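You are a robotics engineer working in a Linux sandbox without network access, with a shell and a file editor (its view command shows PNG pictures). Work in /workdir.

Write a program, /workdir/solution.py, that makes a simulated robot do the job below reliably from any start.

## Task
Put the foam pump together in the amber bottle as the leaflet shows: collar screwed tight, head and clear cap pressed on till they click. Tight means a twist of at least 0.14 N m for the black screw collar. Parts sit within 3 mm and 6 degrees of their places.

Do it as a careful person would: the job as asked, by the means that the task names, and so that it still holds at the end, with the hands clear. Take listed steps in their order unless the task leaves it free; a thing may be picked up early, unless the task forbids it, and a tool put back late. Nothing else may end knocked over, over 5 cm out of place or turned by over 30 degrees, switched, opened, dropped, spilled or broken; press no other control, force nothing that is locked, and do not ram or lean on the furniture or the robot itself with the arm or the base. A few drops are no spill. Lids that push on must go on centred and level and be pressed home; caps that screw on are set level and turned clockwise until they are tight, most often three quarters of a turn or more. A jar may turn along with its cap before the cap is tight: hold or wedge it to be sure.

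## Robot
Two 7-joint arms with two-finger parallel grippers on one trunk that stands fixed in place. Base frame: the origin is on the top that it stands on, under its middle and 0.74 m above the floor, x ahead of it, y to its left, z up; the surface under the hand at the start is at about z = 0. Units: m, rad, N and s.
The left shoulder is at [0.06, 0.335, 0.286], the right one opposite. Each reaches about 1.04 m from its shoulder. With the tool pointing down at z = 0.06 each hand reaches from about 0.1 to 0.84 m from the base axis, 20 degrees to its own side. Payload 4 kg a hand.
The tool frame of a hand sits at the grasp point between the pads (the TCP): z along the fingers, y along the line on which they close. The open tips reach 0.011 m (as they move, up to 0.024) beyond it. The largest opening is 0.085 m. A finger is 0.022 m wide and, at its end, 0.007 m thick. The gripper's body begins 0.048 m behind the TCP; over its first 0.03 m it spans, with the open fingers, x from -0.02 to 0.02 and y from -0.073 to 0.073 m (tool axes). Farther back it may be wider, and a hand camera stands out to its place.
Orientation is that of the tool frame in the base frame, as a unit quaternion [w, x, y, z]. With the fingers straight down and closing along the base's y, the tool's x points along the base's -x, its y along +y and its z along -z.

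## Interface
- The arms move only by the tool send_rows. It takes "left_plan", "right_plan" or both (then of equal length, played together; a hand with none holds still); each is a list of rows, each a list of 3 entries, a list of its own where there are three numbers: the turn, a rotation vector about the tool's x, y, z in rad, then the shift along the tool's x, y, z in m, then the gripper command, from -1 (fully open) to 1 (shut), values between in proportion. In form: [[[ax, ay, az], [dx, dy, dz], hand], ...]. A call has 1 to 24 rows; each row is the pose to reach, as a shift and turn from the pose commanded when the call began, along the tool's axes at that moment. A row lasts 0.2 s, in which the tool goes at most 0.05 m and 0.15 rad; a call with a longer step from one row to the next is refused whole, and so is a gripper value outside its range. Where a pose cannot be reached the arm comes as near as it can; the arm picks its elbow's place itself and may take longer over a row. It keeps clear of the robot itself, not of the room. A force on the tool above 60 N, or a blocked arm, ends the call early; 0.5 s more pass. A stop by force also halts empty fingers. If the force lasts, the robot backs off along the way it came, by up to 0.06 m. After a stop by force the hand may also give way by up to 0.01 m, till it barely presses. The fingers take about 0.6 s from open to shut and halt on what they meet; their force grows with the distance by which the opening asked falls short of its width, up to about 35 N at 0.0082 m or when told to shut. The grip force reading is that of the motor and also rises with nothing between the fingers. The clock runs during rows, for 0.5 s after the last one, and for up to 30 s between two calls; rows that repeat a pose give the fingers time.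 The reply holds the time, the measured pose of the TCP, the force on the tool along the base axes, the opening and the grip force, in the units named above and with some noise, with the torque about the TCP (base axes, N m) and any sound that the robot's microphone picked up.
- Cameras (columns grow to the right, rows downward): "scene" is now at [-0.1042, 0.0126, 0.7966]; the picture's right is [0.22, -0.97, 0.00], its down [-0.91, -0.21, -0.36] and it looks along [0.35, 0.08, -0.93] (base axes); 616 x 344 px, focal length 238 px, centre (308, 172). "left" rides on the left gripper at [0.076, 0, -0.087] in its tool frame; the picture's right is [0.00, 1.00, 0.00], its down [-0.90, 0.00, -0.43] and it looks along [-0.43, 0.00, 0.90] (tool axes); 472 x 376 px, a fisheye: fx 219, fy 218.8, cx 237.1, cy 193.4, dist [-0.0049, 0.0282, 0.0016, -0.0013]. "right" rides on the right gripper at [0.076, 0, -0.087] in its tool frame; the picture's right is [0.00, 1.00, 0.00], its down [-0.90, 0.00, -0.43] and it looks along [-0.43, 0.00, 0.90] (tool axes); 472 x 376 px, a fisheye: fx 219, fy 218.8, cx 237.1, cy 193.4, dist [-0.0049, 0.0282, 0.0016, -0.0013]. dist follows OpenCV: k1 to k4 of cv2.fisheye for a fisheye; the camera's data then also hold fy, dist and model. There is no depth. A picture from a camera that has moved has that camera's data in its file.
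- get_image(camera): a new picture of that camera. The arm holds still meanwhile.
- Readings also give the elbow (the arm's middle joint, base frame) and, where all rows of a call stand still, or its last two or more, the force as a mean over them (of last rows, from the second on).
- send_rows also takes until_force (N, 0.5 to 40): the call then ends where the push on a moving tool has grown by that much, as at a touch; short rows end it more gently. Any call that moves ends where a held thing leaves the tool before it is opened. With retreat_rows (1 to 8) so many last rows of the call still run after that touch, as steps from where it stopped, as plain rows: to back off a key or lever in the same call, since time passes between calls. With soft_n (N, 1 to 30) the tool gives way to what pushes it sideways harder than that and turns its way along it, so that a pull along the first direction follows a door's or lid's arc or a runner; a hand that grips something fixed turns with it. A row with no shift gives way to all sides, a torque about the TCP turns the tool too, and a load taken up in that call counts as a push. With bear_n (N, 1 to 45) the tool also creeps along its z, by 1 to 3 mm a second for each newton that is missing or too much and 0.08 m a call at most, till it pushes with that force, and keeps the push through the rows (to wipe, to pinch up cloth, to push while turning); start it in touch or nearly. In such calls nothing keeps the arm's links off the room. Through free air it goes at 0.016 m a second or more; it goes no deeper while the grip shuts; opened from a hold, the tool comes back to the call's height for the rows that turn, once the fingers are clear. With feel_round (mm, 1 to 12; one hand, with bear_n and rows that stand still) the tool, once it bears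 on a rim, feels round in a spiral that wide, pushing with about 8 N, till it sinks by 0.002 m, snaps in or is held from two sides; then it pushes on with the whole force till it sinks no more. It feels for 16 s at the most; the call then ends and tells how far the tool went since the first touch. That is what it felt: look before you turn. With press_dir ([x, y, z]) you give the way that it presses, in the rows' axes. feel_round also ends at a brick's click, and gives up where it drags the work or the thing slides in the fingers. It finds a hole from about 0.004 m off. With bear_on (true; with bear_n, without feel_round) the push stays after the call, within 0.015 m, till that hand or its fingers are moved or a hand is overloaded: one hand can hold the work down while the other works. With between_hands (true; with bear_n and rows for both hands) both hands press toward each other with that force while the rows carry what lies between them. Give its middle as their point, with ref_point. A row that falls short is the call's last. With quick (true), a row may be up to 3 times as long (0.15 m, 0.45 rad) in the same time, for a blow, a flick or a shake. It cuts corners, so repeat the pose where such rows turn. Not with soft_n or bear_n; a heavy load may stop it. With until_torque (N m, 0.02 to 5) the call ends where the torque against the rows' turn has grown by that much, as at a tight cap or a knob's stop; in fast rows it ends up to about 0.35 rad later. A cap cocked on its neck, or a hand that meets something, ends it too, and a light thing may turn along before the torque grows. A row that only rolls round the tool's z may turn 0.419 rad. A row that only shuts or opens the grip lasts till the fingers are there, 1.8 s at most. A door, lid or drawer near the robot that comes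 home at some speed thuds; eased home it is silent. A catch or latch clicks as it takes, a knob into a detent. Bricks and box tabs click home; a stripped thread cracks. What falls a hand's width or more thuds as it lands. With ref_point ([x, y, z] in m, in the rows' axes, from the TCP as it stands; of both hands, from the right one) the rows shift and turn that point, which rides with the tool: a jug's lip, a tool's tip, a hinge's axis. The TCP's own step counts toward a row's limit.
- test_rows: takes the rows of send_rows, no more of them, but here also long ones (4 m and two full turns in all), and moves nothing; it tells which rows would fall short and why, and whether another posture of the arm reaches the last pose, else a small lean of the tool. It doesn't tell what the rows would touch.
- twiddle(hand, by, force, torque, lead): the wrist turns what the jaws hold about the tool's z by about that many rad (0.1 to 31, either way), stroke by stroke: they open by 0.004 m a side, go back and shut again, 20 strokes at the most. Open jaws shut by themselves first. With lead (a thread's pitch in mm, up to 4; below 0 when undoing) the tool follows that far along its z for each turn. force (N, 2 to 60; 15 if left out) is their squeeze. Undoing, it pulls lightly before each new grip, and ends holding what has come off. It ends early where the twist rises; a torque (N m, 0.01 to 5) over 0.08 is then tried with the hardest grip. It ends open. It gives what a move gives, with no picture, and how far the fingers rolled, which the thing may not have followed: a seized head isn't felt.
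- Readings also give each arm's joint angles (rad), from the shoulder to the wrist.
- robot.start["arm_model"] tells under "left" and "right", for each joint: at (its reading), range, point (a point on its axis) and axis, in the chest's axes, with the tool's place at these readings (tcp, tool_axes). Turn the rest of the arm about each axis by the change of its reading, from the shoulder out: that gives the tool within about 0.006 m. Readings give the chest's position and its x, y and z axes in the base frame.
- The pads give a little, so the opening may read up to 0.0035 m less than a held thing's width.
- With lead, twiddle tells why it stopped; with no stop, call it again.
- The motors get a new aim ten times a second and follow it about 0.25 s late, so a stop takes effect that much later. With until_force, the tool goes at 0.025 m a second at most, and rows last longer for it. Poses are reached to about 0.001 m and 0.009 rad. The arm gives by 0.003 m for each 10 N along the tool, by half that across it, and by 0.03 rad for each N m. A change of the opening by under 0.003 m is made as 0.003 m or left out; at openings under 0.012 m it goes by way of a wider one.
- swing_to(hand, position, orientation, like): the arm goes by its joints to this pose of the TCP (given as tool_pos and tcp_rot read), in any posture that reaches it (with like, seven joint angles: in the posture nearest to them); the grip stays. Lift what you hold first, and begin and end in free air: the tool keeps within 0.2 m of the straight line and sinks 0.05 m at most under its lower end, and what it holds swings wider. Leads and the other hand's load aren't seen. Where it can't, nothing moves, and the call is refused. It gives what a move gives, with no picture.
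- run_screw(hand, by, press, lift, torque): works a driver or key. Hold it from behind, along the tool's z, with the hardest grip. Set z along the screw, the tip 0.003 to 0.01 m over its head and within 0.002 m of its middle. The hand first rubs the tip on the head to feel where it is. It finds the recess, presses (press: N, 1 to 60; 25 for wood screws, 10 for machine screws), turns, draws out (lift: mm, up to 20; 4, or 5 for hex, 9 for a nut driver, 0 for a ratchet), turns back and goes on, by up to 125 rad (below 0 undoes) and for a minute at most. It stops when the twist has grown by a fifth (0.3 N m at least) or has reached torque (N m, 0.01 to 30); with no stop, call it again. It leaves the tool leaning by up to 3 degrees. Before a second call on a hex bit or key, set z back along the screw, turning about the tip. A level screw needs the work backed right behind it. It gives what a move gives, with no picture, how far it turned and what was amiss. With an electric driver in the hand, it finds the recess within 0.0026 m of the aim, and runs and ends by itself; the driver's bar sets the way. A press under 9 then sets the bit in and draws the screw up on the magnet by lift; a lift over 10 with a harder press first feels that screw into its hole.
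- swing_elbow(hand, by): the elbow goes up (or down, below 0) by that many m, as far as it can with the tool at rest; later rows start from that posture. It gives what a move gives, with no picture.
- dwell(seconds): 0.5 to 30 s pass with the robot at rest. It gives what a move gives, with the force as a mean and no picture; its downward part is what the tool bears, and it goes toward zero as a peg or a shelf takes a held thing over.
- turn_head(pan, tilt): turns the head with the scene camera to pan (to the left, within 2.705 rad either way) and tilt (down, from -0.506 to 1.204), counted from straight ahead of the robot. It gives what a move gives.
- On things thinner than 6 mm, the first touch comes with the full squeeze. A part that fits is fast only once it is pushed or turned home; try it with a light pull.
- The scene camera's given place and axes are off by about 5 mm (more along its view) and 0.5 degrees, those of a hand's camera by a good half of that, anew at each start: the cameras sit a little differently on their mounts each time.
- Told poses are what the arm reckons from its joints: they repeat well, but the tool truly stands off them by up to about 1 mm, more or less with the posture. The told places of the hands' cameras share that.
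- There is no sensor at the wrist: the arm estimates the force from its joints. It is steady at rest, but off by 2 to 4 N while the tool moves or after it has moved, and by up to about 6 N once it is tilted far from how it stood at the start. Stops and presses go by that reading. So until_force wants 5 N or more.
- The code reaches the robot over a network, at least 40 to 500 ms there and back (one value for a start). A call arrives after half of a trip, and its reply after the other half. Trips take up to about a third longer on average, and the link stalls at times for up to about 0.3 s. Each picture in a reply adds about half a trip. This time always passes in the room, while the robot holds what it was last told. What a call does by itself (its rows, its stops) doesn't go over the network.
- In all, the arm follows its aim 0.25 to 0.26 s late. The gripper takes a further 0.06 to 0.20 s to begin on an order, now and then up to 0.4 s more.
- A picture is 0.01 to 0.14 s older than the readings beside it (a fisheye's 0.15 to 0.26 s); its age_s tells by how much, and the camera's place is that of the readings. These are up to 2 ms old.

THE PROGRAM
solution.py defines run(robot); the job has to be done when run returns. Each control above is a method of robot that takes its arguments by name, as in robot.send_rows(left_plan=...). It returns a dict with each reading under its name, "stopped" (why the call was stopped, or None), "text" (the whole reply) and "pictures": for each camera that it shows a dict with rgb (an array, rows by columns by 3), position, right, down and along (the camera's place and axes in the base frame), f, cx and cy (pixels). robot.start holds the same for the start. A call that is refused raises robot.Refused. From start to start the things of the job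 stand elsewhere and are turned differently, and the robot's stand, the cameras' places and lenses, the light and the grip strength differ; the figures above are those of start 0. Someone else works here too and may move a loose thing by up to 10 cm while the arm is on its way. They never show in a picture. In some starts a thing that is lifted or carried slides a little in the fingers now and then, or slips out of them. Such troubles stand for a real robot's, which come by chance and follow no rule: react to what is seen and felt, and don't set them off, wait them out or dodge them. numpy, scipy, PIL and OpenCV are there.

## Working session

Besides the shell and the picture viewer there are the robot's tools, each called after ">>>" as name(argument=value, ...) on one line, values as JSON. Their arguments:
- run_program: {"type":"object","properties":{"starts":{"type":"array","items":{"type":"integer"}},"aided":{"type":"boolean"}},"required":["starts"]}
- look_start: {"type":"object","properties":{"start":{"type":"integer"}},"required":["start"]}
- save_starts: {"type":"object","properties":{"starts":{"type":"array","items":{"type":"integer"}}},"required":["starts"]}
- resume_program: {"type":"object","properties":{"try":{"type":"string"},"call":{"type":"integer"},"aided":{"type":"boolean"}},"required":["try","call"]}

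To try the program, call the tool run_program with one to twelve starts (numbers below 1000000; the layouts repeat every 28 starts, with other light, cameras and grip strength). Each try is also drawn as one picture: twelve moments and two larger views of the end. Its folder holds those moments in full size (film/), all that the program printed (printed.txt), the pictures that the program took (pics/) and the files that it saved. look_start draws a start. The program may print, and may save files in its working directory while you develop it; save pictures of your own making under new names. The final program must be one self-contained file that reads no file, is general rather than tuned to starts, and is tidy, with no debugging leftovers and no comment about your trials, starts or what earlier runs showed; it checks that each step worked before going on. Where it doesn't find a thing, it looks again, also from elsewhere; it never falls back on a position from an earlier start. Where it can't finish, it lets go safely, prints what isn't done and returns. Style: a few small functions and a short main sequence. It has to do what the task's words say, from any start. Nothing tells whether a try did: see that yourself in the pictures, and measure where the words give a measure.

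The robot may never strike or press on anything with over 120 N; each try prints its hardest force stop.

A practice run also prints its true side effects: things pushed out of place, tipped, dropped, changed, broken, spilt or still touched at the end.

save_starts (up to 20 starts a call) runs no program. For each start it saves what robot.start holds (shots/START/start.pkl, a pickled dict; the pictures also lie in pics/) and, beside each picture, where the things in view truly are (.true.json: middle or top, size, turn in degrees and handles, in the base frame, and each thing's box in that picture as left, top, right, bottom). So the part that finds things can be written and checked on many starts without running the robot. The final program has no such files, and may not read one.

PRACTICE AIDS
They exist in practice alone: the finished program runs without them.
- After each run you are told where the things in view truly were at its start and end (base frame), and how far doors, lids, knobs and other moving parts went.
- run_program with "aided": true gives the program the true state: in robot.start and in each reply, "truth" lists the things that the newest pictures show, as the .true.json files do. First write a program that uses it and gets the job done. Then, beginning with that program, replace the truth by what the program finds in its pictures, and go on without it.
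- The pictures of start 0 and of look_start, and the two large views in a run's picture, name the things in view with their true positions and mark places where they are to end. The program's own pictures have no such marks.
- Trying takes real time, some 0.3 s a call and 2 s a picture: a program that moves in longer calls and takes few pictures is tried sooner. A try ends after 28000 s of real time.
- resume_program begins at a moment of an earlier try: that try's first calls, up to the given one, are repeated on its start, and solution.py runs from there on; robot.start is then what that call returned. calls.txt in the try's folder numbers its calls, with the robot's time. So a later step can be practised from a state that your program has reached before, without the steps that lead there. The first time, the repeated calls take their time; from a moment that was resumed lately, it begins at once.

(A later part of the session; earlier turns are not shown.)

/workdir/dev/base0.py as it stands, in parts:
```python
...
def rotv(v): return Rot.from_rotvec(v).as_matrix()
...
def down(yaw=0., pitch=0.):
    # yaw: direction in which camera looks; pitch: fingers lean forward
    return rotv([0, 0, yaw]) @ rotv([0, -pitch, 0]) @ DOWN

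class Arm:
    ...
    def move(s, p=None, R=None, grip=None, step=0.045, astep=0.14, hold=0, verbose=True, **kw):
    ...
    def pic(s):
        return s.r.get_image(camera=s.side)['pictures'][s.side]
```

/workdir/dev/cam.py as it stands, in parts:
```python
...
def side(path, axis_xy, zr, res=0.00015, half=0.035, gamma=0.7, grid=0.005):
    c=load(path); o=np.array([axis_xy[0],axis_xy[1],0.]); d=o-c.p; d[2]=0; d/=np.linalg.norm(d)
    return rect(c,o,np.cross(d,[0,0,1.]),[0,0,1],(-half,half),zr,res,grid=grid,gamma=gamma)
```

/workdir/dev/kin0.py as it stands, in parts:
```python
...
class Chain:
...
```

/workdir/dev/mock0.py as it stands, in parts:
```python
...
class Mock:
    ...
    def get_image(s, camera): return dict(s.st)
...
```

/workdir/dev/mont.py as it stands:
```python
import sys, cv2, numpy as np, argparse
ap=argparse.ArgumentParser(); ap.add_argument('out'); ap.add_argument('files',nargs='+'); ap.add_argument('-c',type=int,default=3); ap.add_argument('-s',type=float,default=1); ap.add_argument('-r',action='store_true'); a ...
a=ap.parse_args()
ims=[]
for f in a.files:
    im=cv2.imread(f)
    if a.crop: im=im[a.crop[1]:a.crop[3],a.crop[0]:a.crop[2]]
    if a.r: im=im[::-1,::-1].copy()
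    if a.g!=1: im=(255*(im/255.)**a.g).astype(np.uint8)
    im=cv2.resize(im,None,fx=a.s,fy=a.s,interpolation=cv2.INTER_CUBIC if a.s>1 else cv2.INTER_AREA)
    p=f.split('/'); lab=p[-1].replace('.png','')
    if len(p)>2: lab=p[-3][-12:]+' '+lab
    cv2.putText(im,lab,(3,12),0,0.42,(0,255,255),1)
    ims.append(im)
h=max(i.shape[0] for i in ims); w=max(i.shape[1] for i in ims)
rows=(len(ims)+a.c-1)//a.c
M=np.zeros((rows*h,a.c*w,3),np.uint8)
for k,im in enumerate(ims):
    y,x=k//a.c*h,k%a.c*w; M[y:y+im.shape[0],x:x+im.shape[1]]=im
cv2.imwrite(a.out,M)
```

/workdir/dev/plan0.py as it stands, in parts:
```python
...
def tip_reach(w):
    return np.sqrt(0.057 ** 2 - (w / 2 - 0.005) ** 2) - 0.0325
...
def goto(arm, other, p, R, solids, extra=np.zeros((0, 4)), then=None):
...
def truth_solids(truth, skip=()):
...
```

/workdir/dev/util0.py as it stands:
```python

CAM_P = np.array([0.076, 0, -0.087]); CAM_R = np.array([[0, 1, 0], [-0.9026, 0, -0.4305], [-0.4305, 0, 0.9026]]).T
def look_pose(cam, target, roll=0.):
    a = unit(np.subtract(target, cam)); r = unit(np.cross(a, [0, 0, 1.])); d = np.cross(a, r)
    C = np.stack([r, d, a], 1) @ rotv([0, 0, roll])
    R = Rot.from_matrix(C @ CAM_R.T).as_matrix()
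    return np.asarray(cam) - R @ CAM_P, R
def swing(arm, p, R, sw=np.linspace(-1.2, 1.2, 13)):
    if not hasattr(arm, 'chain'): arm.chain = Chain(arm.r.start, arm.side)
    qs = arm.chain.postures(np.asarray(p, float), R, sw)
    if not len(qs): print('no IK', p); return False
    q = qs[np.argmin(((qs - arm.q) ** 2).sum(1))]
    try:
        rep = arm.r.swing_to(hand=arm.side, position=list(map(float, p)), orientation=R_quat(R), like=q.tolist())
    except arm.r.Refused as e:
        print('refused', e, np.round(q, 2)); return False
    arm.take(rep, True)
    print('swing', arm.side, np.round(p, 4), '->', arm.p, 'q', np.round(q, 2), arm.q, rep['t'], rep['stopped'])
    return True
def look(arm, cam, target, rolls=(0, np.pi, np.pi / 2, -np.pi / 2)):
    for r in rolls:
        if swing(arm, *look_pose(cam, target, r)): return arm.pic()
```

View /workdir/pics/a.png

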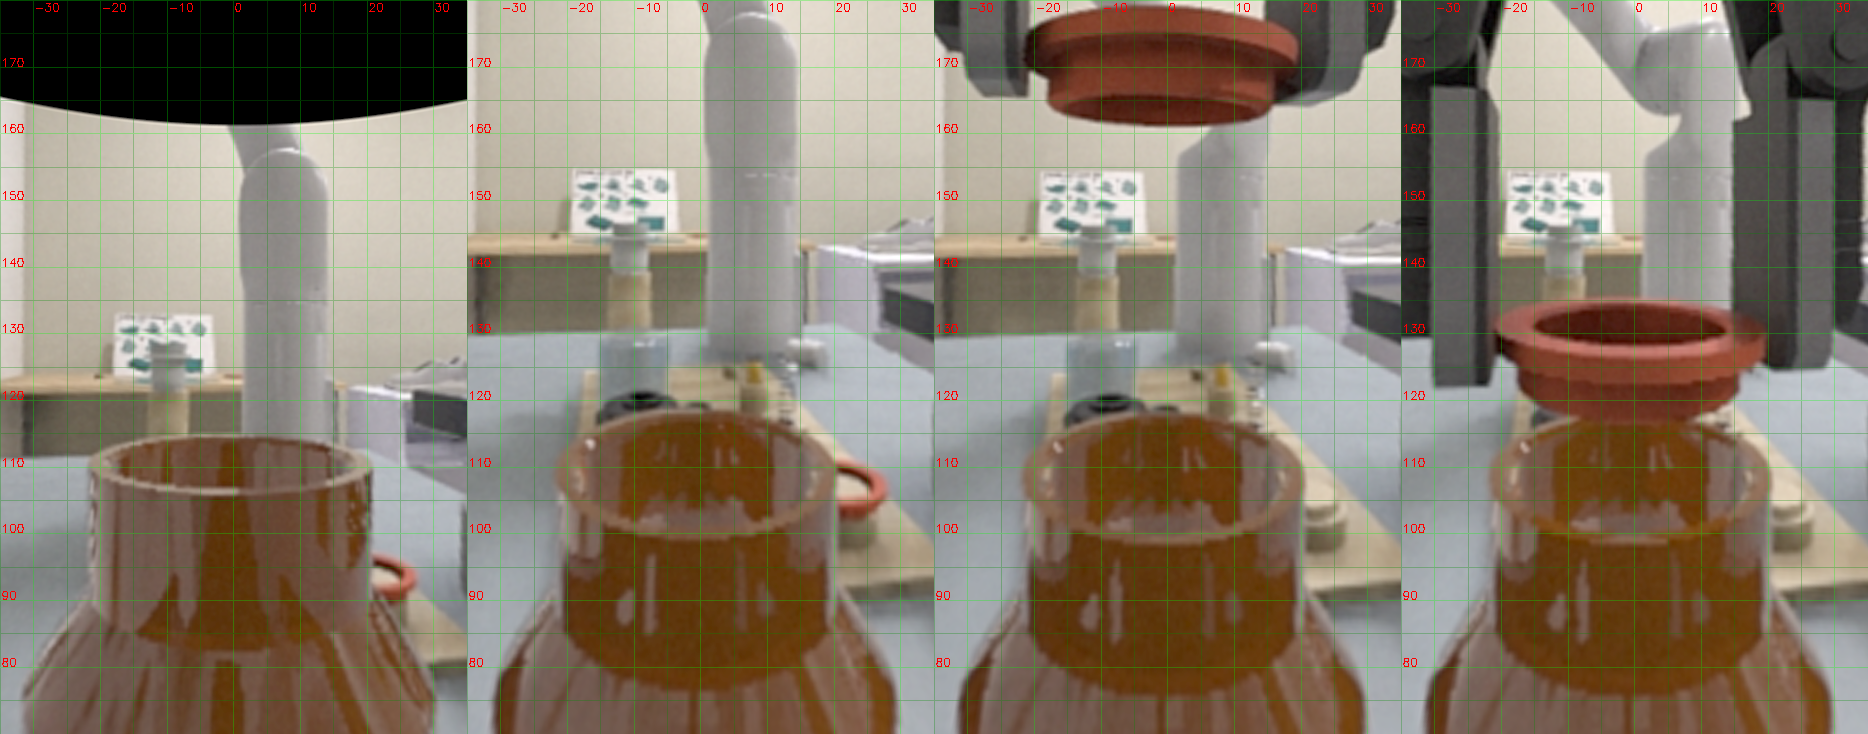

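View /workdir/pics/b.png

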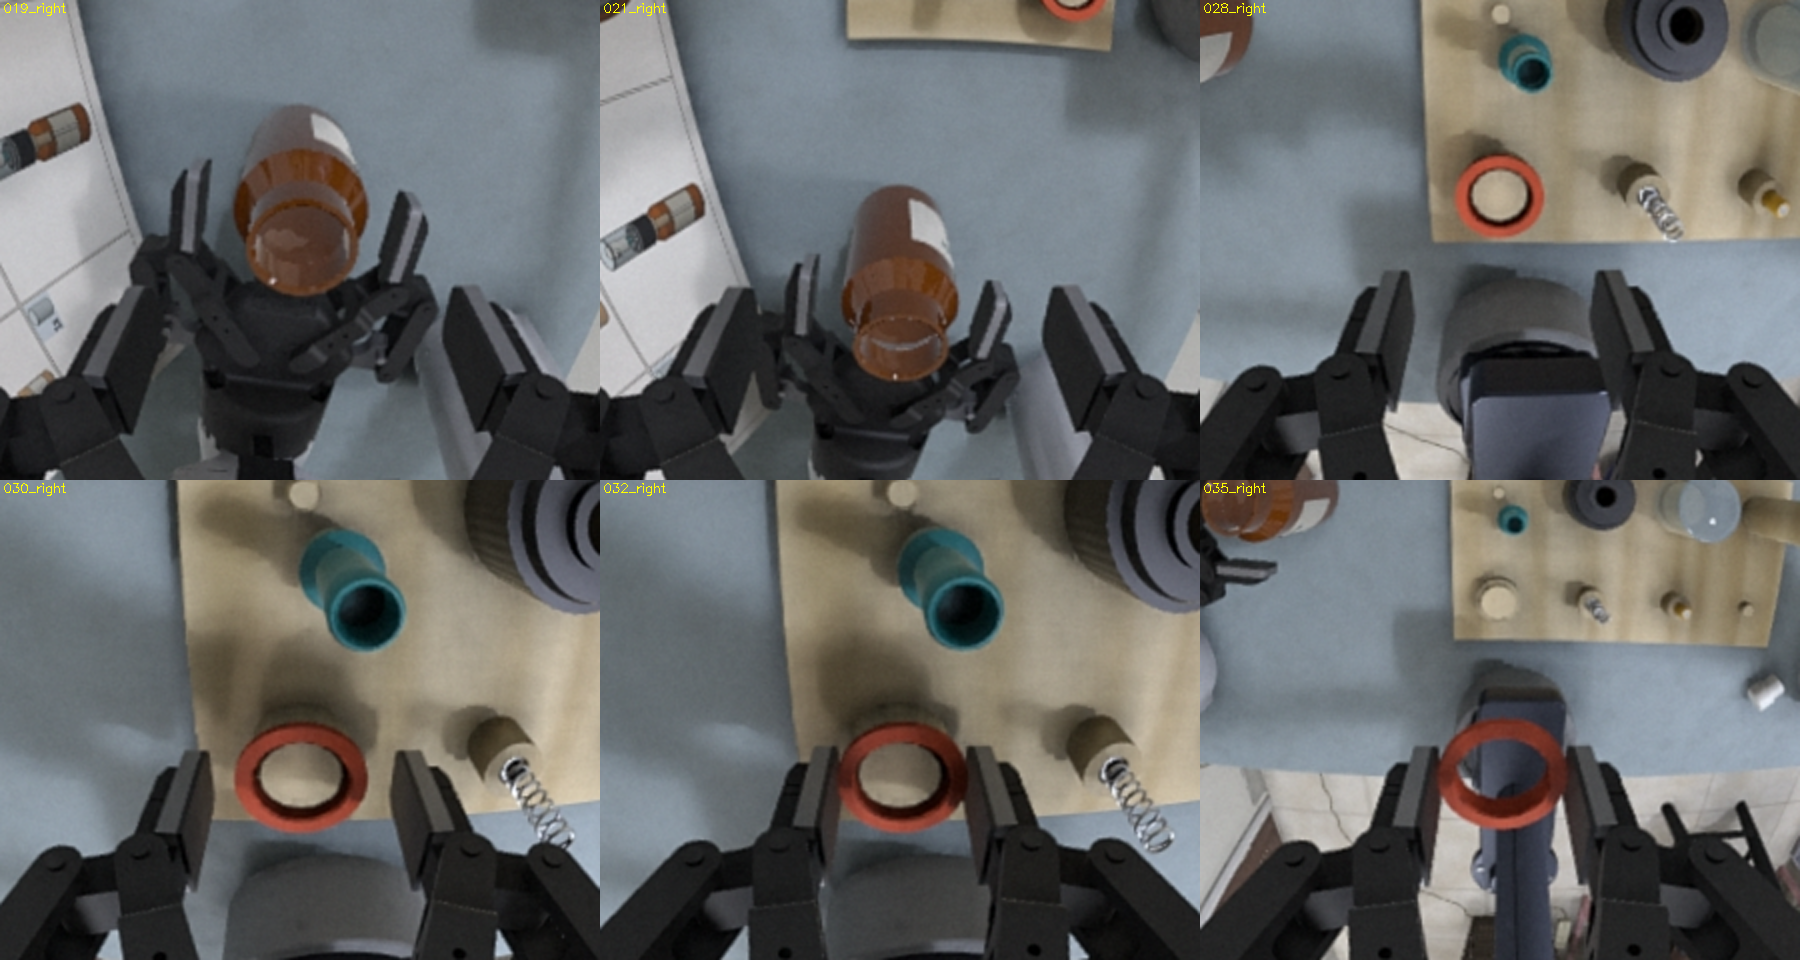

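```bash
cd /workdir
cat > dev/exp1.py <<'EOF'

def G(w): return 1 - 2 * w / 0.085
def run(robot):
    L = Arm(robot, 'left'); A = Arm(robot, 'right')
    for a in (L, A): a.chain = Chain(robot.start, a.side)
    T = {t['name']: t for t in robot.start['truth']}
    sol = truth_solids(T.values())
    b = np.array(T['amber bottle']['centre']); b[2] = 0
    Rl = down(np.radians(-100), np.pi / 2) @ rotv([0, 0, np.pi])
    goto(L, A, b + [0, 0, 0.075] - 0.05 * Rl[:, 2] + [0, 0, 0.1], Rl, sol)
    L.move(b + [0, 0, 0.075] - 0.05 * Rl[:, 2], Rl)
    L.move(b + [0, 0, 0.075], Rl, hold=1)
    R = down(np.radians(80))
    def fine(p, R=None):
        A.move(p, R, hold=1, verbose=False)
        e = np.array(p) - A.p; e[2] = 0
        A.move(A.cp + e, hold=1); A.cp = A.cp - e
    def pick(name, w, ztip, R=R, openw=None):
        c = np.array(T[name]['centre'])
        A.move(grip=G(openw or w + 0.016), hold=2, verbose=False)
        A.move([A.cp[0], A.cp[1], 0.28], verbose=False)
        A.move([c[0], c[1], 0.28], R, verbose=False)
        z = ztip + tip_reach(w)
        fine([c[0], c[1], z + 0.05]); A.pic()
        A.move([c[0], c[1], z], step=0.02, hold=1)
        A.move(grip=G(max(0, w - 0.008)), hold=3); A.pic()
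        A.move([c[0], c[1], z + 0.02], step=0.01, verbose=False)
        A.move([c[0], c[1], 0.29], verbose=False); A.pic()
        return z
    def tell(tag):
        rep = robot.get_image(camera='left')
        print(tag, [(t['name'], t['centre'], t['yaw'], t['tilt']) for t in rep['truth'] if np.hypot(*(np.array(t['centre'][:2]) - b[:2])) < 0.04])
    def put(name, zs, zend, w, R=R):
        A.move(b + [0, 0, 0.29], R, verbose=False)
        for z in zs:
            fine(b + [0, 0, z]); tell(name + ' held')
        A.pic()
        rep = A.move(b + [0, 0, zend], step=0.004, until_force=6); print(rep['text'][:rep['text'].find('t: ')], [l for l in rep['text'].split('\n') if 'sound' in l or 'heard' in l]); tell('down')
        A.move(grip=G(w + 0.01), hold=3)
        A.move(A.cp + [0, 0, 0.05], step=0.02, verbose=False); tell('released'); A.pic()
    goto(A, L, [0.16, 0.0, 0.25], down(np.radians(100)), sol)
    z = pick('neck seal', 0.04, 0.026, down(np.radians(100)))
    put('seal', [z + 0.10], z + 0.113 - 0.027 - 0.001, 0.04)
    z = pick('pump barrel', 0.039, 0.120)
    put('barrel', [0.27, 0.23, 0.19, 0.17], z - 0.010, 0.039)
    z = pick('pump spring', 0.010, 0.047, down(np.radians(100)))
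    put('spring', [0.2, 0.18], z + 0.06, 0.010)
    L.move(b + [0, 0, 0.095], Rl, hold=1); tell('up')
    z = pick('teal piston', 0.014, 0.047)
    put('piston', [0.21, 0.195], z + 0.09, 0.014)
    z = pick('black screw collar', 0.048, 0.016)
    L.move(b + [0, 0, 0.105] - 0.02 * Rl[:, 2], Rl, hold=1)
    A.move(b + [0, 0, 0.29], R, verbose=False)
    fine(b + [0, 0, 0.2]); tell('collar'); A.pic()
    L.move(b + [0, 0, 0.065], Rl, hold=1)
EOF
cat dev/base0.py dev/kin0.py dev/util0.py dev/plan0.py dev/exp1.py > solution.py; python3 dev/mock0.py 24 | grep -c MOCK
```

```text
3
```

```bash
cd /workdir; sed -i 's/down(np.radians(100))/down(np.radians(85))/g' dev/exp1.py; cat dev/base0.py dev/kin0.py dev/util0.py dev/plan0.py dev/exp1.py > solution.py; python3 dev/mock0.py 24 | grep MOCK
```

```text
MOCK: limit right [-0.19  0.15 -1.7   1.93  0.16  1.23  3.06] [5.92696685e-09]
MOCK: limit right [-0.09  0.21 -1.39  1.9   0.23  1.21  3.15] [1.72445549e-09]
MOCK: limit right [ 0.03  0.27 -1.3   1.99  0.3   1.1   3.07] [3.489896e-11]
MOCK: limit right [ 0.01  0.25 -1.31  1.97  0.27  1.12  3.11] [6.91205296e-11]
MOCK: limit right [-0.1   0.18 -1.38  1.87  0.19  1.24  3.2 ] [1.90718463e-10]
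```

>>> run_program(starts=[24], aided=true)

```text
start 24: the program ran to its end; ended at 135 s after 136 calls; force stops 0; side effects: fp collar is still touched; picture: runs/008_start24/film.png
truly, at the start (base frame, m): amber bottle middle [0.199, 0.166, 0.057], turned -102.0 degrees; neck seal middle [0.112, 0.015, 0.026], turned -90.0 degrees; pump barrel middle [0.192, -0.195, 0.072], turned -90.0 degrees; pump spring middle [0.112, -0.055, 0.035], turned -90.0 degrees; teal piston middle [0.172, 0.005, 0.035], turned -25.0 degrees; yellow gauze insert middle [0.112, -0.125, 0.031], turned -90.0 degrees; black screw collar middle [0.192, -0.055, 0.028], turned -90.0 degrees; white pump head middle [0.032, -0.241, 0.011], turned -141.0 degrees; clear dust cap middle [0.192, -0.125, 0.036], turned -90.0 degrees; leaflet middle [0.414, 0.129, 0.133], turned -81.0 degrees; pump drying board middle [0.152, -0.09, 0.047], turned -90.0 degrees
truly, at the end (base frame, m): amber bottle middle [0.201, 0.164, 0.057], turned -107.0 degrees; neck seal middle [0.112, 0.015, 0.026], turned -90.0 degrees; pump barrel middle [0.194, -0.194, 0.072], turned -90.0 degrees; black screw collar middle [0.198, 0.161, 0.19], turned -88.0 degrees; white pump head middle [0.032, -0.241, 0.011], turned -141.0 degrees; clear dust cap middle [0.194, -0.124, 0.036], turned -89.0 degrees; leaflet middle [0.414, 0.129, 0.133], turned -81.0 degrees; pump drying board middle [0.154, -0.089, 0.047], turned -89.0 degrees
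[0.24 0.21 0.14] w 0.0136 q [ 0.534  0.805 -1.075  2.11   0.988  0.862  2.314] t 101.6 None []
right move [0.1986 0.1654 0.21  ] -> [0.1996 0.1657 0.2099] F [1.  0.5 2.5] T [-0.05  0.18  0.12] w 0.0136 q [ 0.728  0.853 -1.168  1.379  0.778  1.405  2.651] t 108.1 None []
piston held [('amber bottle', [0.201, 0.164, 0.057], -107.0, 0), ('teal piston', [0.199, 0.164, 0.174], -24.0, 1)]
right move [0.1987 0.1666 0.195 ] -> [0.1994 0.1655 0.1951] F [ 0.8 -0.2  1.7] T [0.06 0.24 0.12] w 0.0136 q [ 0.728  0.869 -1.155  1.405  0.792  1.374  2.639] t 110.1 None []
piston held [('amber bottle', [0.201, 0.164, 0.057], -107.0, 0), ('teal piston', [0.199, 0.164, 0.159], -24.0, 1)]
right move [0.199  0.166  0.1615] -> [0.1993 0.1659 0.1613] F [-0.4 -1.3  3.6] T [ 0.25 -0.06  0.05] w 0.0136 q [ 0.733  0.908 -1.126  1.454  0.827  1.304  2.609] t 112.6 None []
 []
down [('amber bottle', [0.201, 0.164, 0.057], -107.0, 0), ('teal piston', [0.199, 0.165, 0.125], -24.0, 1)]
right move [0.199  0.166  0.1615] -> [0.1993 0.1659 0.1614] F [-0.5 -1.3  3.6] T [ 0.24 -0.07  0.06] w 0.024 q [ 0.733  0.908 -1.126  1.454  0.827  1.304  2.609] t 114.3 None []
released [('amber bottle', [0.201, 0.164, 0.057], -107.0, 0), ('teal piston', [0.189, 0.158, 0.032], -13.0, 0)]
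right move [ 0.193  -0.0544  0.0872] -> [ 0.1928 -0.0545  0.0876] F [ 0.4 -1.1  2.5] T [0.06 0.03 0.1 ] w 0.064 q [ 0.326  0.721 -1.154  2.241  0.958  0.829  2.403] t 122.7 None []
right move [ 0.192  -0.055   0.0372] -> [ 0.1926 -0.0545  0.0375] F [ 0.9 -0.5  4.4] T [0.16 0.13 0.04] w 0.064 q [ 0.44   0.808 -0.986  2.288  1.164  0.716  2.238] t 124.3 None []
right move [ 0.192  -0.055   0.0372] -> [ 0.1928 -0.0546  0.0375] F [ 0.7 -0.2  4.7] T [0.11 0.11 0.03] w 0.0464 q [ 0.44   0.808 -0.986  2.288  1.164  0.716  2.238] t 126.0 None []
left move [0.2025 0.1857 0.105 ] -> [0.2023 0.1859 0.1053] F [-1.6 -0.8  0.2] T [-0.13 -0.22  0.02] w 0.0852 q [-1.269  1.571 -0.639  2.3   -0.15   0.77   2.604] t 130.0 None []
right move [0.1979 0.1658 0.2   ] -> [0.1993 0.1667 0.2003] F [-1.  -0.2  1.1] T [ 0.09 -0.11  0.06] w 0.0464 q [ 0.728  0.871 -1.171  1.391  0.798  1.393  2.637] t 133.8 None []
collar [('amber bottle', [0.201, 0.164, 0.057], -107.0, 0), ('teal piston', [0.189, 0.158, 0.032], -13.0, 0), ('black screw collar', [0.198, 0.161, 0.19], -88.0, 0)]
left move [0.199 0.166 0.065] -> [0.1986 0.1653 0.0653] F [-0.1  0.8  0.8] T [ 0.12 -0.08  0.  ] w 0.0852 q [-1.236  1.696 -0.59   2.257 -0.105  0.695  2.634] t 135.0 None []
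```

```bash
cd /workdir; cut -c1-150 runs/008_start24/printed.txt | sed 's/ T \[.*\] w/ w/; s/q \[.*//' | sed -n '6,45p'; grep -n "None" -v runs/008_start24/printed.txt | grep move
```

```text
swing right [ 0.16 -0.    0.25] -> [1.601e-01 1.000e-04 2.497e-01] dq 0.01 [ 0.283  0.627 -1.555  1.859  0.649  1.333  2.615] 13.8 None
right move [0.1122 0.0151 0.0985] -> [0.112  0.015  0.0985] F [ 0.8 -3.   4.7] w 0.0564 
right move [0.112  0.015  0.0485] -> [0.1119 0.0154 0.0486] F [-0.2 -0.6  2.8] w 0.0564 
right move [0.112  0.015  0.0485] -> [0.1118 0.0154 0.0486] F [-0.2 -0.3  4.2] w 0.034 
right move [0.199  0.1669 0.1485] -> [0.1995 0.167  0.1486] F [ 0.4 -1.3  3.2] w 0.0304 
seal held [('amber bottle', [0.199, 0.166, 0.057], -102.0, 0)]
right move [0.199  0.166  0.1335] -> [0.1996 0.1669 0.1364] F [-1.  -0.5  3.2] w 0.0304 
 []
down [('amber bottle', [0.199, 0.166, 0.057], -102.0, 0)]
right move [0.1996 0.1669 0.1364] -> [0.1996 0.1669 0.1363] F [-1.2 -0.2  2.2] w 0.0504 
released [('amber bottle', [0.199, 0.166, 0.057], -102.0, 0)]
right move [ 0.1926 -0.1948  0.1926] -> [ 0.1926 -0.1954  0.1921] F [ 0.6 -2.3  1.3] w 0.0552 
right move [ 0.192  -0.195   0.1426] -> [ 0.1925 -0.1948  0.1423] F [0.1 0.1 2.7] w 0.0552 
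right move [ 0.192  -0.195   0.1426] -> [ 0.1931 -0.1947  0.1456] F [-1.6 -1.1 13.9] w 0.0288 
right move [0.1982 0.1659 0.27  ] -> [0.1986 0.1664 0.2703] F [-2.  -2.3  4. ] w 0.0312 
barrel held [('amber bottle', [0.199, 0.166, 0.057], -102.0, 0)]
right move [0.1999 0.1665 0.23  ] -> [0.1994 0.1663 0.2302] F [0.  0.1 0.4] w 0.0312 
barrel held [('amber bottle', [0.199, 0.166, 0.057], -102.0, 0)]
right move [0.1989 0.1653 0.19  ] -> [0.1987 0.1658 0.1901] F [ 2.1 -0.7  2.9] w 0.0312 
barrel held [('amber bottle', [0.199, 0.166, 0.057], -102.0, 0)]
right move [0.1994 0.1667 0.17  ] -> [0.1992 0.1661 0.17  ] F [-1.3 -2.1  3. ] w 0.0312 
barrel held [('amber bottle', [0.199, 0.166, 0.057], -102.0, 0)]
right move [0.199  0.166  0.1326] -> [0.1996 0.1672 0.1365] F [ 1.5 -0.8  2.8] w 0.0312 
 []
down [('amber bottle', [0.199, 0.166, 0.057], -102.0, 0)]
right move [0.1996 0.1672 0.1365] -> [0.1996 0.1672 0.1365] F [ 1.2 -0.8  2. ] w 0.0492 
released [('amber bottle', [0.199, 0.166, 0.057], -102.0, 0)]
right move [ 0.1132 -0.0538  0.1215] -> [ 0.1127 -0.0544  0.1219] F [-1.1 -0.1  2.3] w 0.026 
right move [ 0.112  -0.055   0.0715] -> [ 0.1118 -0.0546  0.0716] F [ 0.4 -0.1  3.9] w 0.026 
right move [ 0.112  -0.055   0.0715] -> [ 0.1123 -0.0547  0.0716] F [-0.4 -0.1  3.3] w 0.0096 
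right move [0.1981 0.1657 0.2   ] -> [0.1991 0.1666 0.1999] F [ 1.4 -0.3  1.6] w 0.0096 
spring held [('amber bottle', [0.199, 0.166, 0.057], -102.0, 0), ('pump spring', [0.199, 0.166, 0.163], -93.0, 0)]
right move [0.1991 0.1657 0.18  ] -> [0.1989 0.1663 0.1796] F [ 0.7 -1.3  3.5] w 0.0096 
spring held [('amber bottle', [0.199, 0.166, 0.057], -102.0, 0), ('pump spring', [0.199, 0.166, 0.143], -93.0, 0)]
right move [0.199  0.166  0.1315] -> [0.1989 0.1657 0.1315] F [ 1.5 -1.2  3.2] w 0.0096 
 []
down [('amber bottle', [0.199, 0.166, 0.057], -102.0, 0), ('pump spring', [0.199, 0.165, 0.095], -92.0, 0)]
right move [0.199  0.166  0.1315] -> [0.1987 0.1657 0.1315] F [ 1.6 -0.2  3.3] w 0.0208 
released [('amber bottle', [0.199, 0.165, 0.107], -102.0, 0), ('pump spring', [0.2, 0.165, 0.082], -55.0, 0)]
left move [0.199 0.166 0.095] -> [0.1988 0.166  0.0947] F [-0.1  0.2 -0.4] w 0.0852 
12:right move [0.199  0.166  0.1335] -> [0.1996 0.1669 0.1364] F [-1.  -0.5  3.2] T [ 0.1  -0.09  0.1 ] w 0.0304 q [ 0.724  0.967 -1.154  1.482  0.899  1.286  2.562] t 32.7 stopped in row 4 (right hand): the force on the tool changed by as much as was asked; the commanded pose now lies on the row's line, as far along as the tool got []
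28:right move [0.199  0.166  0.1326] -> [0.1996 0.1672 0.1365] F [ 1.5 -0.8  2.8] T [0.11 0.25 0.05] w 0.0312 q [ 0.726  0.96  -1.145  1.485  0.895  1.279  2.566] t 61.9 stopped in row 10 (right hand): the force on the tool changed by as much as was asked; the commanded pose now lies on the row's line, as far along as the tool got []
```

```bash
cd /workdir/runs/008_start24/pics; ls *_right.png | tr '\n' ' '; python3 /workdir/dev/mont.py /workdir/pics/b.png $(ls *_right.png | sed -n '2,4p;7,9p') -c 3 -s 2.5 --crop 120 120 360 320
```

```text
000_right.png 017_right.png 021_right.png 024_right.png 030_right.png 037_right.png 044_right.png 048_right.png 051_right.png 067_right.png 074_right.png 081_right.png 085_right.png 088_right.png 097_right.png 104_right.png 114_right.png 117_right.png 121_right.png 130_right.png 136_right.png 143_right.png 147_right.png 150_right.png 157_right.png 
```

View /workdir/pics/b.png

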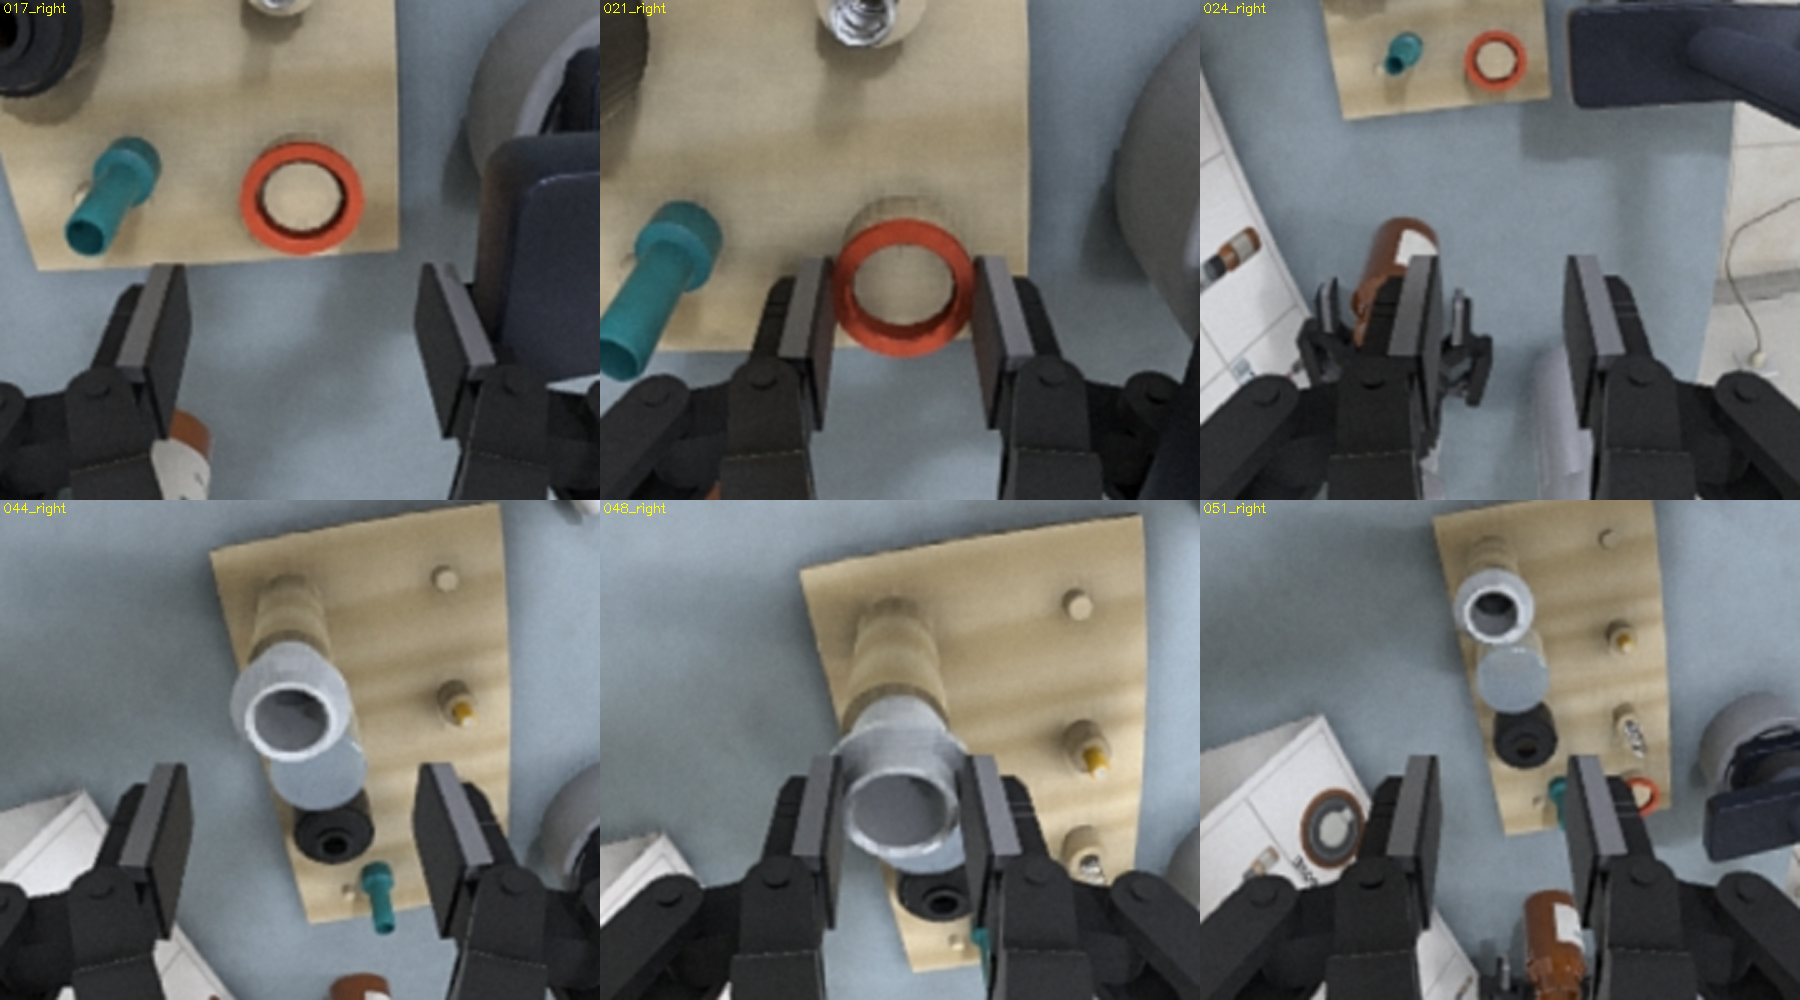

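```bash
cd /workdir/runs/008_start24/pics; ls *_left.png | tr '\n' ' '; python3 /workdir/dev/mont.py /workdir/pics/b.png 085_right.png 117_right.png 121_right.png 143_right.png 147_right.png 150_right.png -c 3 -s 2.5 --crop 120 120 360 320; cd /workdir; cat > dev/t.py <<'EOF'
import sys,glob; sys.path.insert(0,'dev')
from cam import *
F=sorted(glob.glob('runs/008_start24/pics/*_left.png'))
print(list(enumerate([f[-12:] for f in F])))
cv2.imwrite('pics/a.png',np.hstack([side(F[i],(0.199,0.166),(0.11,0.215),half=0.033) for i in (11,15,16,19)]))
EOF
python3 dev/t.py
```

```text
000_left.png 029_left.png 032_left.png 036_left.png 056_left.png 059_left.png 062_left.png 066_left.png 069_left.png 073_left.png 093_left.png 096_left.png 100_left.png 103_left.png 106_left.png 125_left.png 129_left.png 132_left.png 135_left.png 156_left.png [(0, '000_left.png'), (1, '029_left.png'), (2, '032_left.png'), (3, '036_left.png'), (4, '056_left.png'), (5, '059_left.png'), (6, '062_left.png'), (7, '066_left.png'), (8, '069_left.png'), (9, '073_left.png'), (10, '093_left.png'), (11, '096_left.png'), (12, '100_left.png'), (13, '103_left.png'), (14, '106_left.png'), (15, '125_left.png'), (16, '129_left.png'), (17, '132_left.png'), (18, '135_left.png'), (19, '156_left.png')]
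```

View /workdir/pics/b.png

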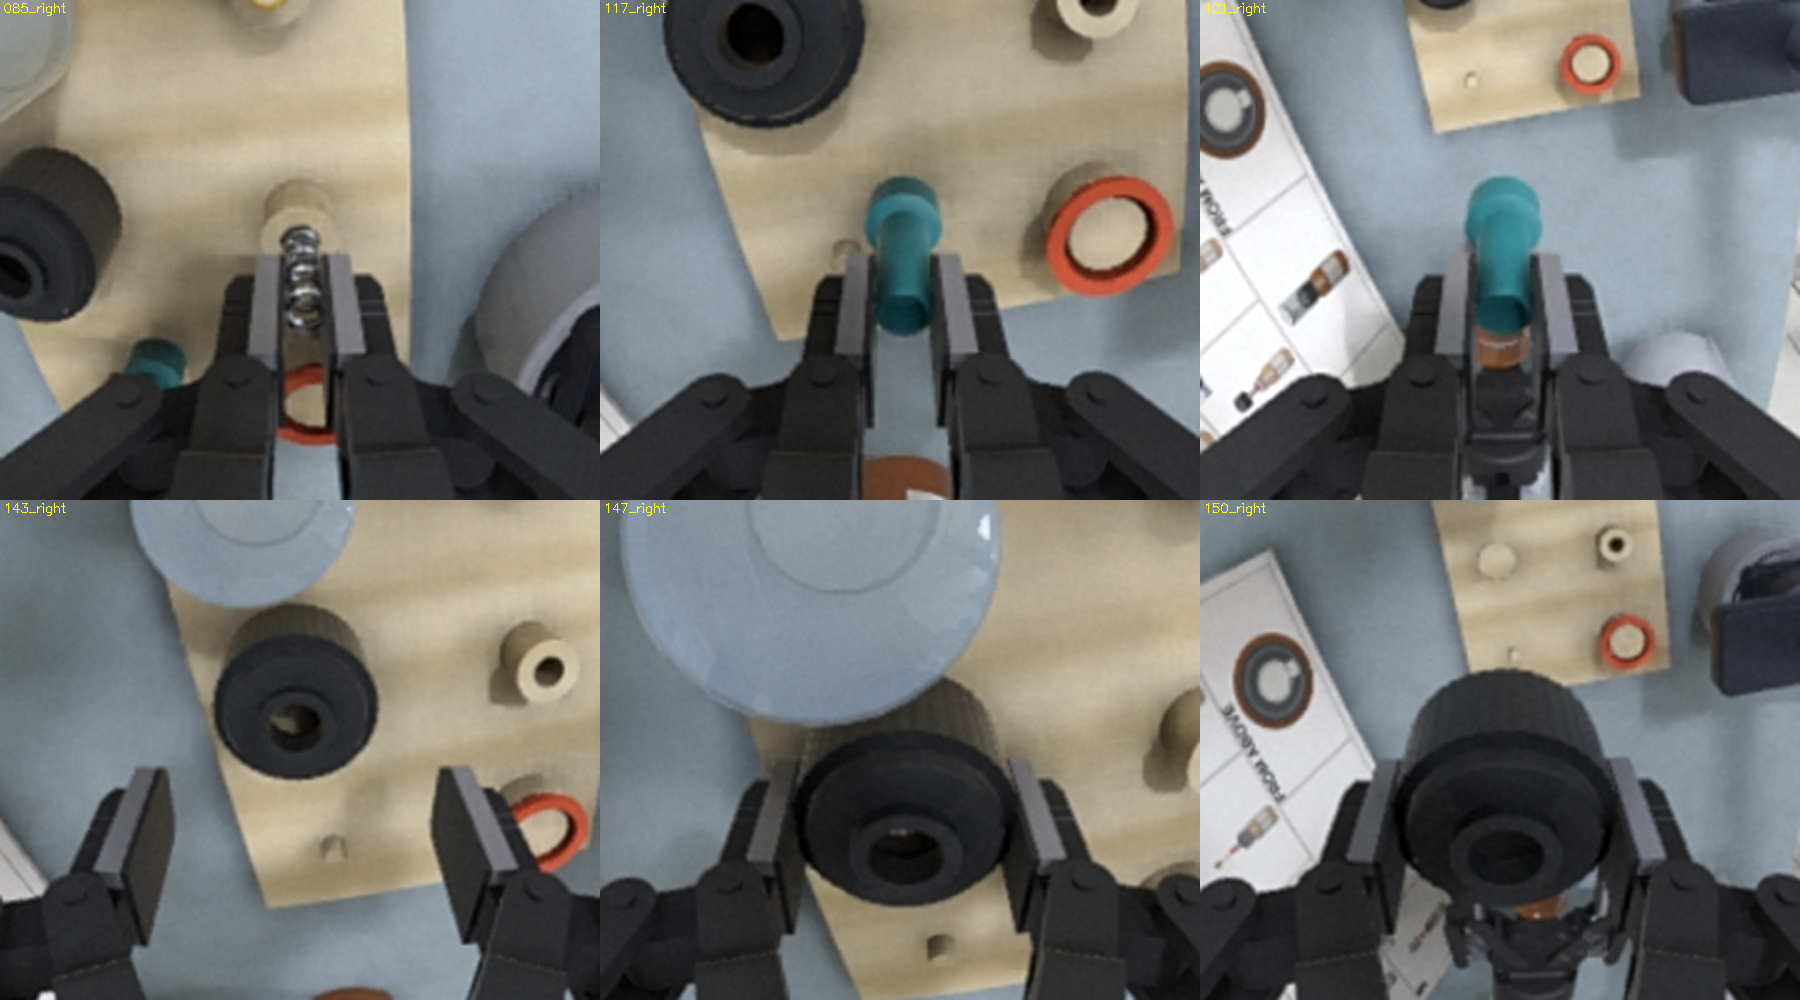

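View /workdir/pics/a.png

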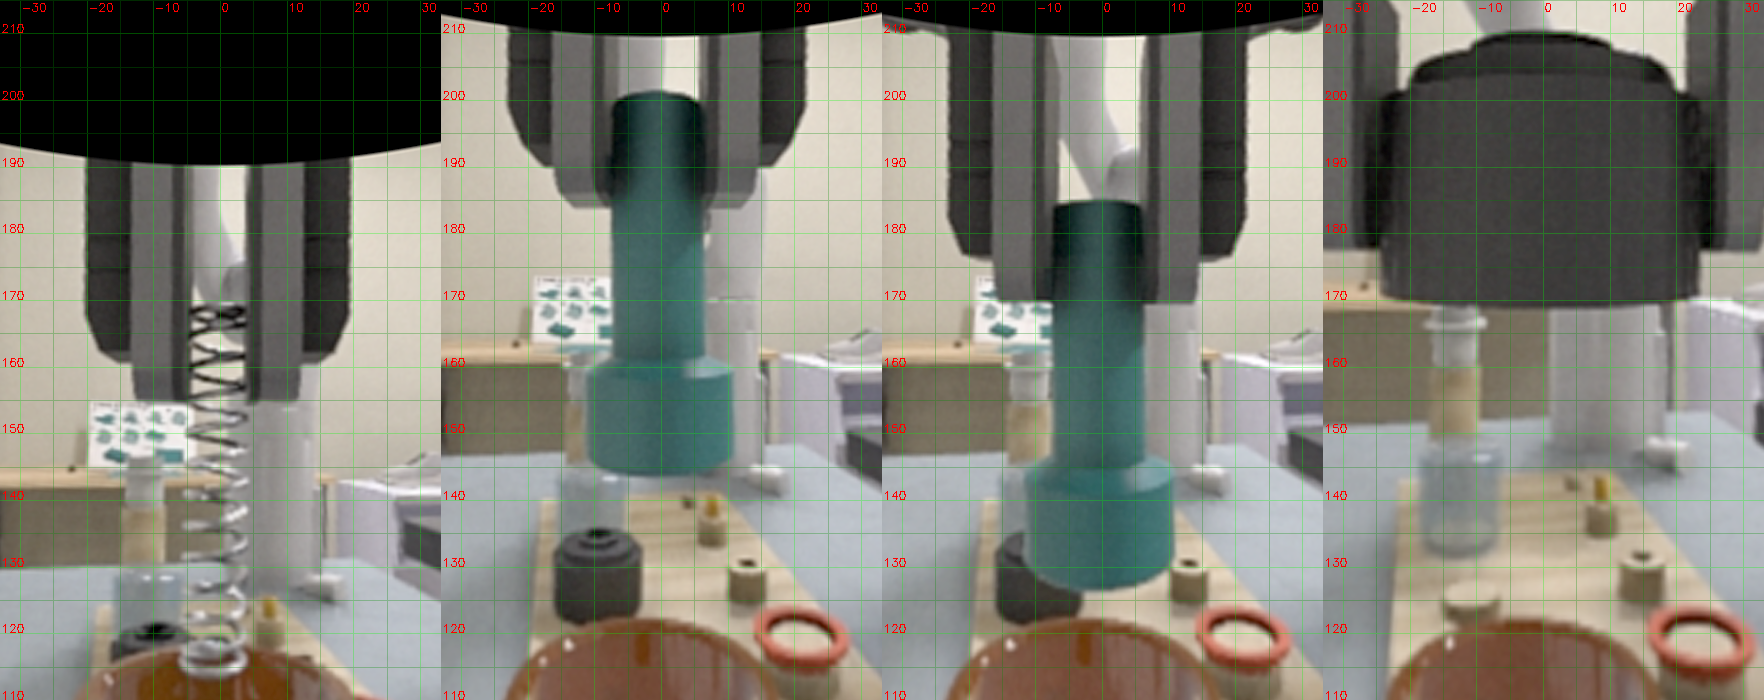

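```bash
cd /workdir
python3 - <<'EOF'
s=open('dev/exp1.py').read()
s=s.replace("A.move(grip=G(max(0, w - 0.008)), hold=3)","A.move(grip=G(max(0, w - sq)), hold=3)").replace("R=R, openw=None)","R=R, openw=None, sq=0.002)")
s=s.replace("0.04, 0.026,","0.04, 0.0235,").replace("z + 0.113 - 0.027 - 0.001","z + 0.113 - 0.0235 + 0.0005")
s=s.replace("z = pick('pump barrel', 0.039, 0.120)","z = pick('pump barrel', 0.029, 0.1235, openw=0.05)").replace("z - 0.010, 0.039)","z - 0.012, 0.029)")
s=s.replace("z + 0.06, 0.010)","z + 0.082, 0.010)").replace("z + 0.09, 0.014)","z + 0.085, 0.014)")
s=s.replace("pick('black screw collar', 0.048, 0.016)","pick('black screw collar', 0.048, 0.016, sq=0.003)")
s=s.replace("A.move(grip=G(w + 0.01), hold=3)","A.move(grip=G(w + 0.006), hold=3)")
s+="""    rep = A.move(b + [0, 0, 0.1], step=0.004, until_force=6); tell('collar down')
"""
open('dev/exp1.py','w').write(s)
EOF
cat dev/base0.py dev/kin0.py dev/util0.py dev/plan0.py dev/exp1.py > solution.py; python3 dev/mock0.py 24 | grep -c MOCK
```

```text
5
```

>>> run_program(starts=[24], aided=true)

```text
start 24: the program ran to its end; ended at 137 s after 138 calls; force stops 0; side effects: fp collar is still touched; picture: runs/009_start24/film.png
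truly, at the start (base frame, m): amber bottle middle [0.199, 0.166, 0.057], turned -102.0 degrees; neck seal middle [0.112, 0.015, 0.026], turned -90.0 degrees; pump barrel middle [0.192, -0.195, 0.072], turned -90.0 degrees; pump spring middle [0.112, -0.055, 0.035], turned -90.0 degrees; teal piston middle [0.172, 0.005, 0.035], turned -25.0 degrees; yellow gauze insert middle [0.112, -0.125, 0.031], turned -90.0 degrees; black screw collar middle [0.192, -0.055, 0.028], turned -90.0 degrees; white pump head middle [0.032, -0.241, 0.011], turned -141.0 degrees; clear dust cap middle [0.192, -0.125, 0.036], turned -90.0 degrees; leaflet middle [0.414, 0.129, 0.133], turned -81.0 degrees; pump drying board middle [0.152, -0.09, 0.047], turned -90.0 degrees
truly, at the end (base frame, m): amber bottle middle [0.199, 0.166, 0.057], turned -102.0 degrees; neck seal middle [0.113, 0.015, 0.026], turned -89.0 degrees; teal piston middle [0.199, 0.166, 0.131], turned -25.0 degrees; black screw collar middle [0.199, 0.166, 0.126], turned -89.0 degrees; white pump head middle [0.032, -0.241, 0.011], turned -141.0 degrees; clear dust cap middle [0.192, -0.125, 0.036], turned -90.0 degrees; leaflet middle [0.414, 0.129, 0.133], turned -81.0 degrees; pump drying board middle [0.152, -0.09, 0.047], turned -90.0 degrees
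e row's line, as far along as the tool got []
 []
down [('amber bottle', [0.199, 0.166, 0.057], -102.0, 0), ('pump barrel', [0.199, 0.166, 0.066], -89.0, 0), ('pump spring', [0.199, 0.166, 0.089], -79.0, 1), ('teal piston', [0.199, 0.166, 0.131], -25.0, 1)]
right move [0.1993 0.1669 0.1672] -> [0.1992 0.1669 0.1671] F [ 1.7 -2.   1.4] T [0.28 0.33 0.04] w 0.02 q [ 0.731  0.902 -1.133  1.443  0.822  1.318  2.62 ] t 110.8 None []
released [('amber bottle', [0.199, 0.166, 0.057], -102.0, 0), ('pump barrel', [0.199, 0.166, 0.066], -89.0, 0), ('pump spring', [0.199, 0.166, 0.089], -79.0, 0), ('teal piston', [0.199, 0.166, 0.131], -25.0, 0)]
right move [ 0.1938 -0.0544  0.0872] -> [ 0.1934 -0.055   0.0872] F [-0.3  1.2  4. ] T [-0.17 -0.04  0.05] w 0.0644 q [ 0.316  0.742 -1.182  2.243  0.981  0.852  2.375] t 119.3 None []
right move [ 0.192  -0.055   0.0372] -> [ 0.1931 -0.0557  0.0374] F [-0.5 -0.7  5.1] T [ 0.19 -0.04  0.03] w 0.0644 q [ 0.424  0.827 -1.016  2.29   1.183  0.744  2.213] t 120.7 None []
right move [ 0.192  -0.055   0.0372] -> [ 0.1932 -0.0557  0.0376] F [-0.5 -0.6  5.1] T [ 0.17 -0.06  0.03] w 0.0468 q [ 0.424  0.827 -1.016  2.29   1.183  0.744  2.213] t 122.3 None []
left move [0.2025 0.1857 0.105 ] -> [0.202  0.1854 0.1053] F [ 0.  -2.4  0.5] T [ 0.01 -0.18  0.  ] w 0.0852 q [-1.269  1.571 -0.639  2.3   -0.15   0.768  2.606] t 126.2 None []
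right move [0.1977 0.1653 0.2   ] -> [0.1991 0.1659 0.1999] F [ 1.9 -0.8  2. ] T [0.21 0.33 0.  ] w 0.0468 q [ 0.73   0.866 -1.162  1.395  0.792  1.388  2.635] t 131.4 None []
collar [('amber bottle', [0.199, 0.166, 0.057], -102.0, 0), ('pump barrel', [0.199, 0.166, 0.066], -89.0, 0), ('teal piston', [0.199, 0.166, 0.131], -25.0, 0), ('black screw collar', [0.199, 0.166, 0.19], -89.0, 0)]
left move [0.199 0.166 0.065] -> [0.1986 0.1655 0.0649] F [-0.3 -0.8  1. ] T [ 0.1  -0.08 -0.05] w 0.0852 q [-1.236  1.696 -0.59   2.255 -0.105  0.695  2.635] t 132.6 None []
right move [0.199 0.166 0.1  ] -> [0.1991 0.1657 0.1355] F [-0.8 -0.9  4.2] T [ 0.14 -0.09  0.13] w 0.0468 q [ 0.738  0.937 -1.103  1.489  0.862  1.253  2.58 ] t 136.7 stopped in row 18 (right hand): the force on the tool changed by as much as was asked; the commanded pose now lies on the row's line, as far along as the tool got []
collar down [('amber bottle', [0.199, 0.166, 0.057], -102.0, 0), ('pump barrel', [0.199, 0.166, 0.066], -89.0, 0), ('teal piston', [0.199, 0.166, 0.131], -25.0, 0), ('black screw collar', [0.199, 0.166, 0.126], -89.0, 0)]
```

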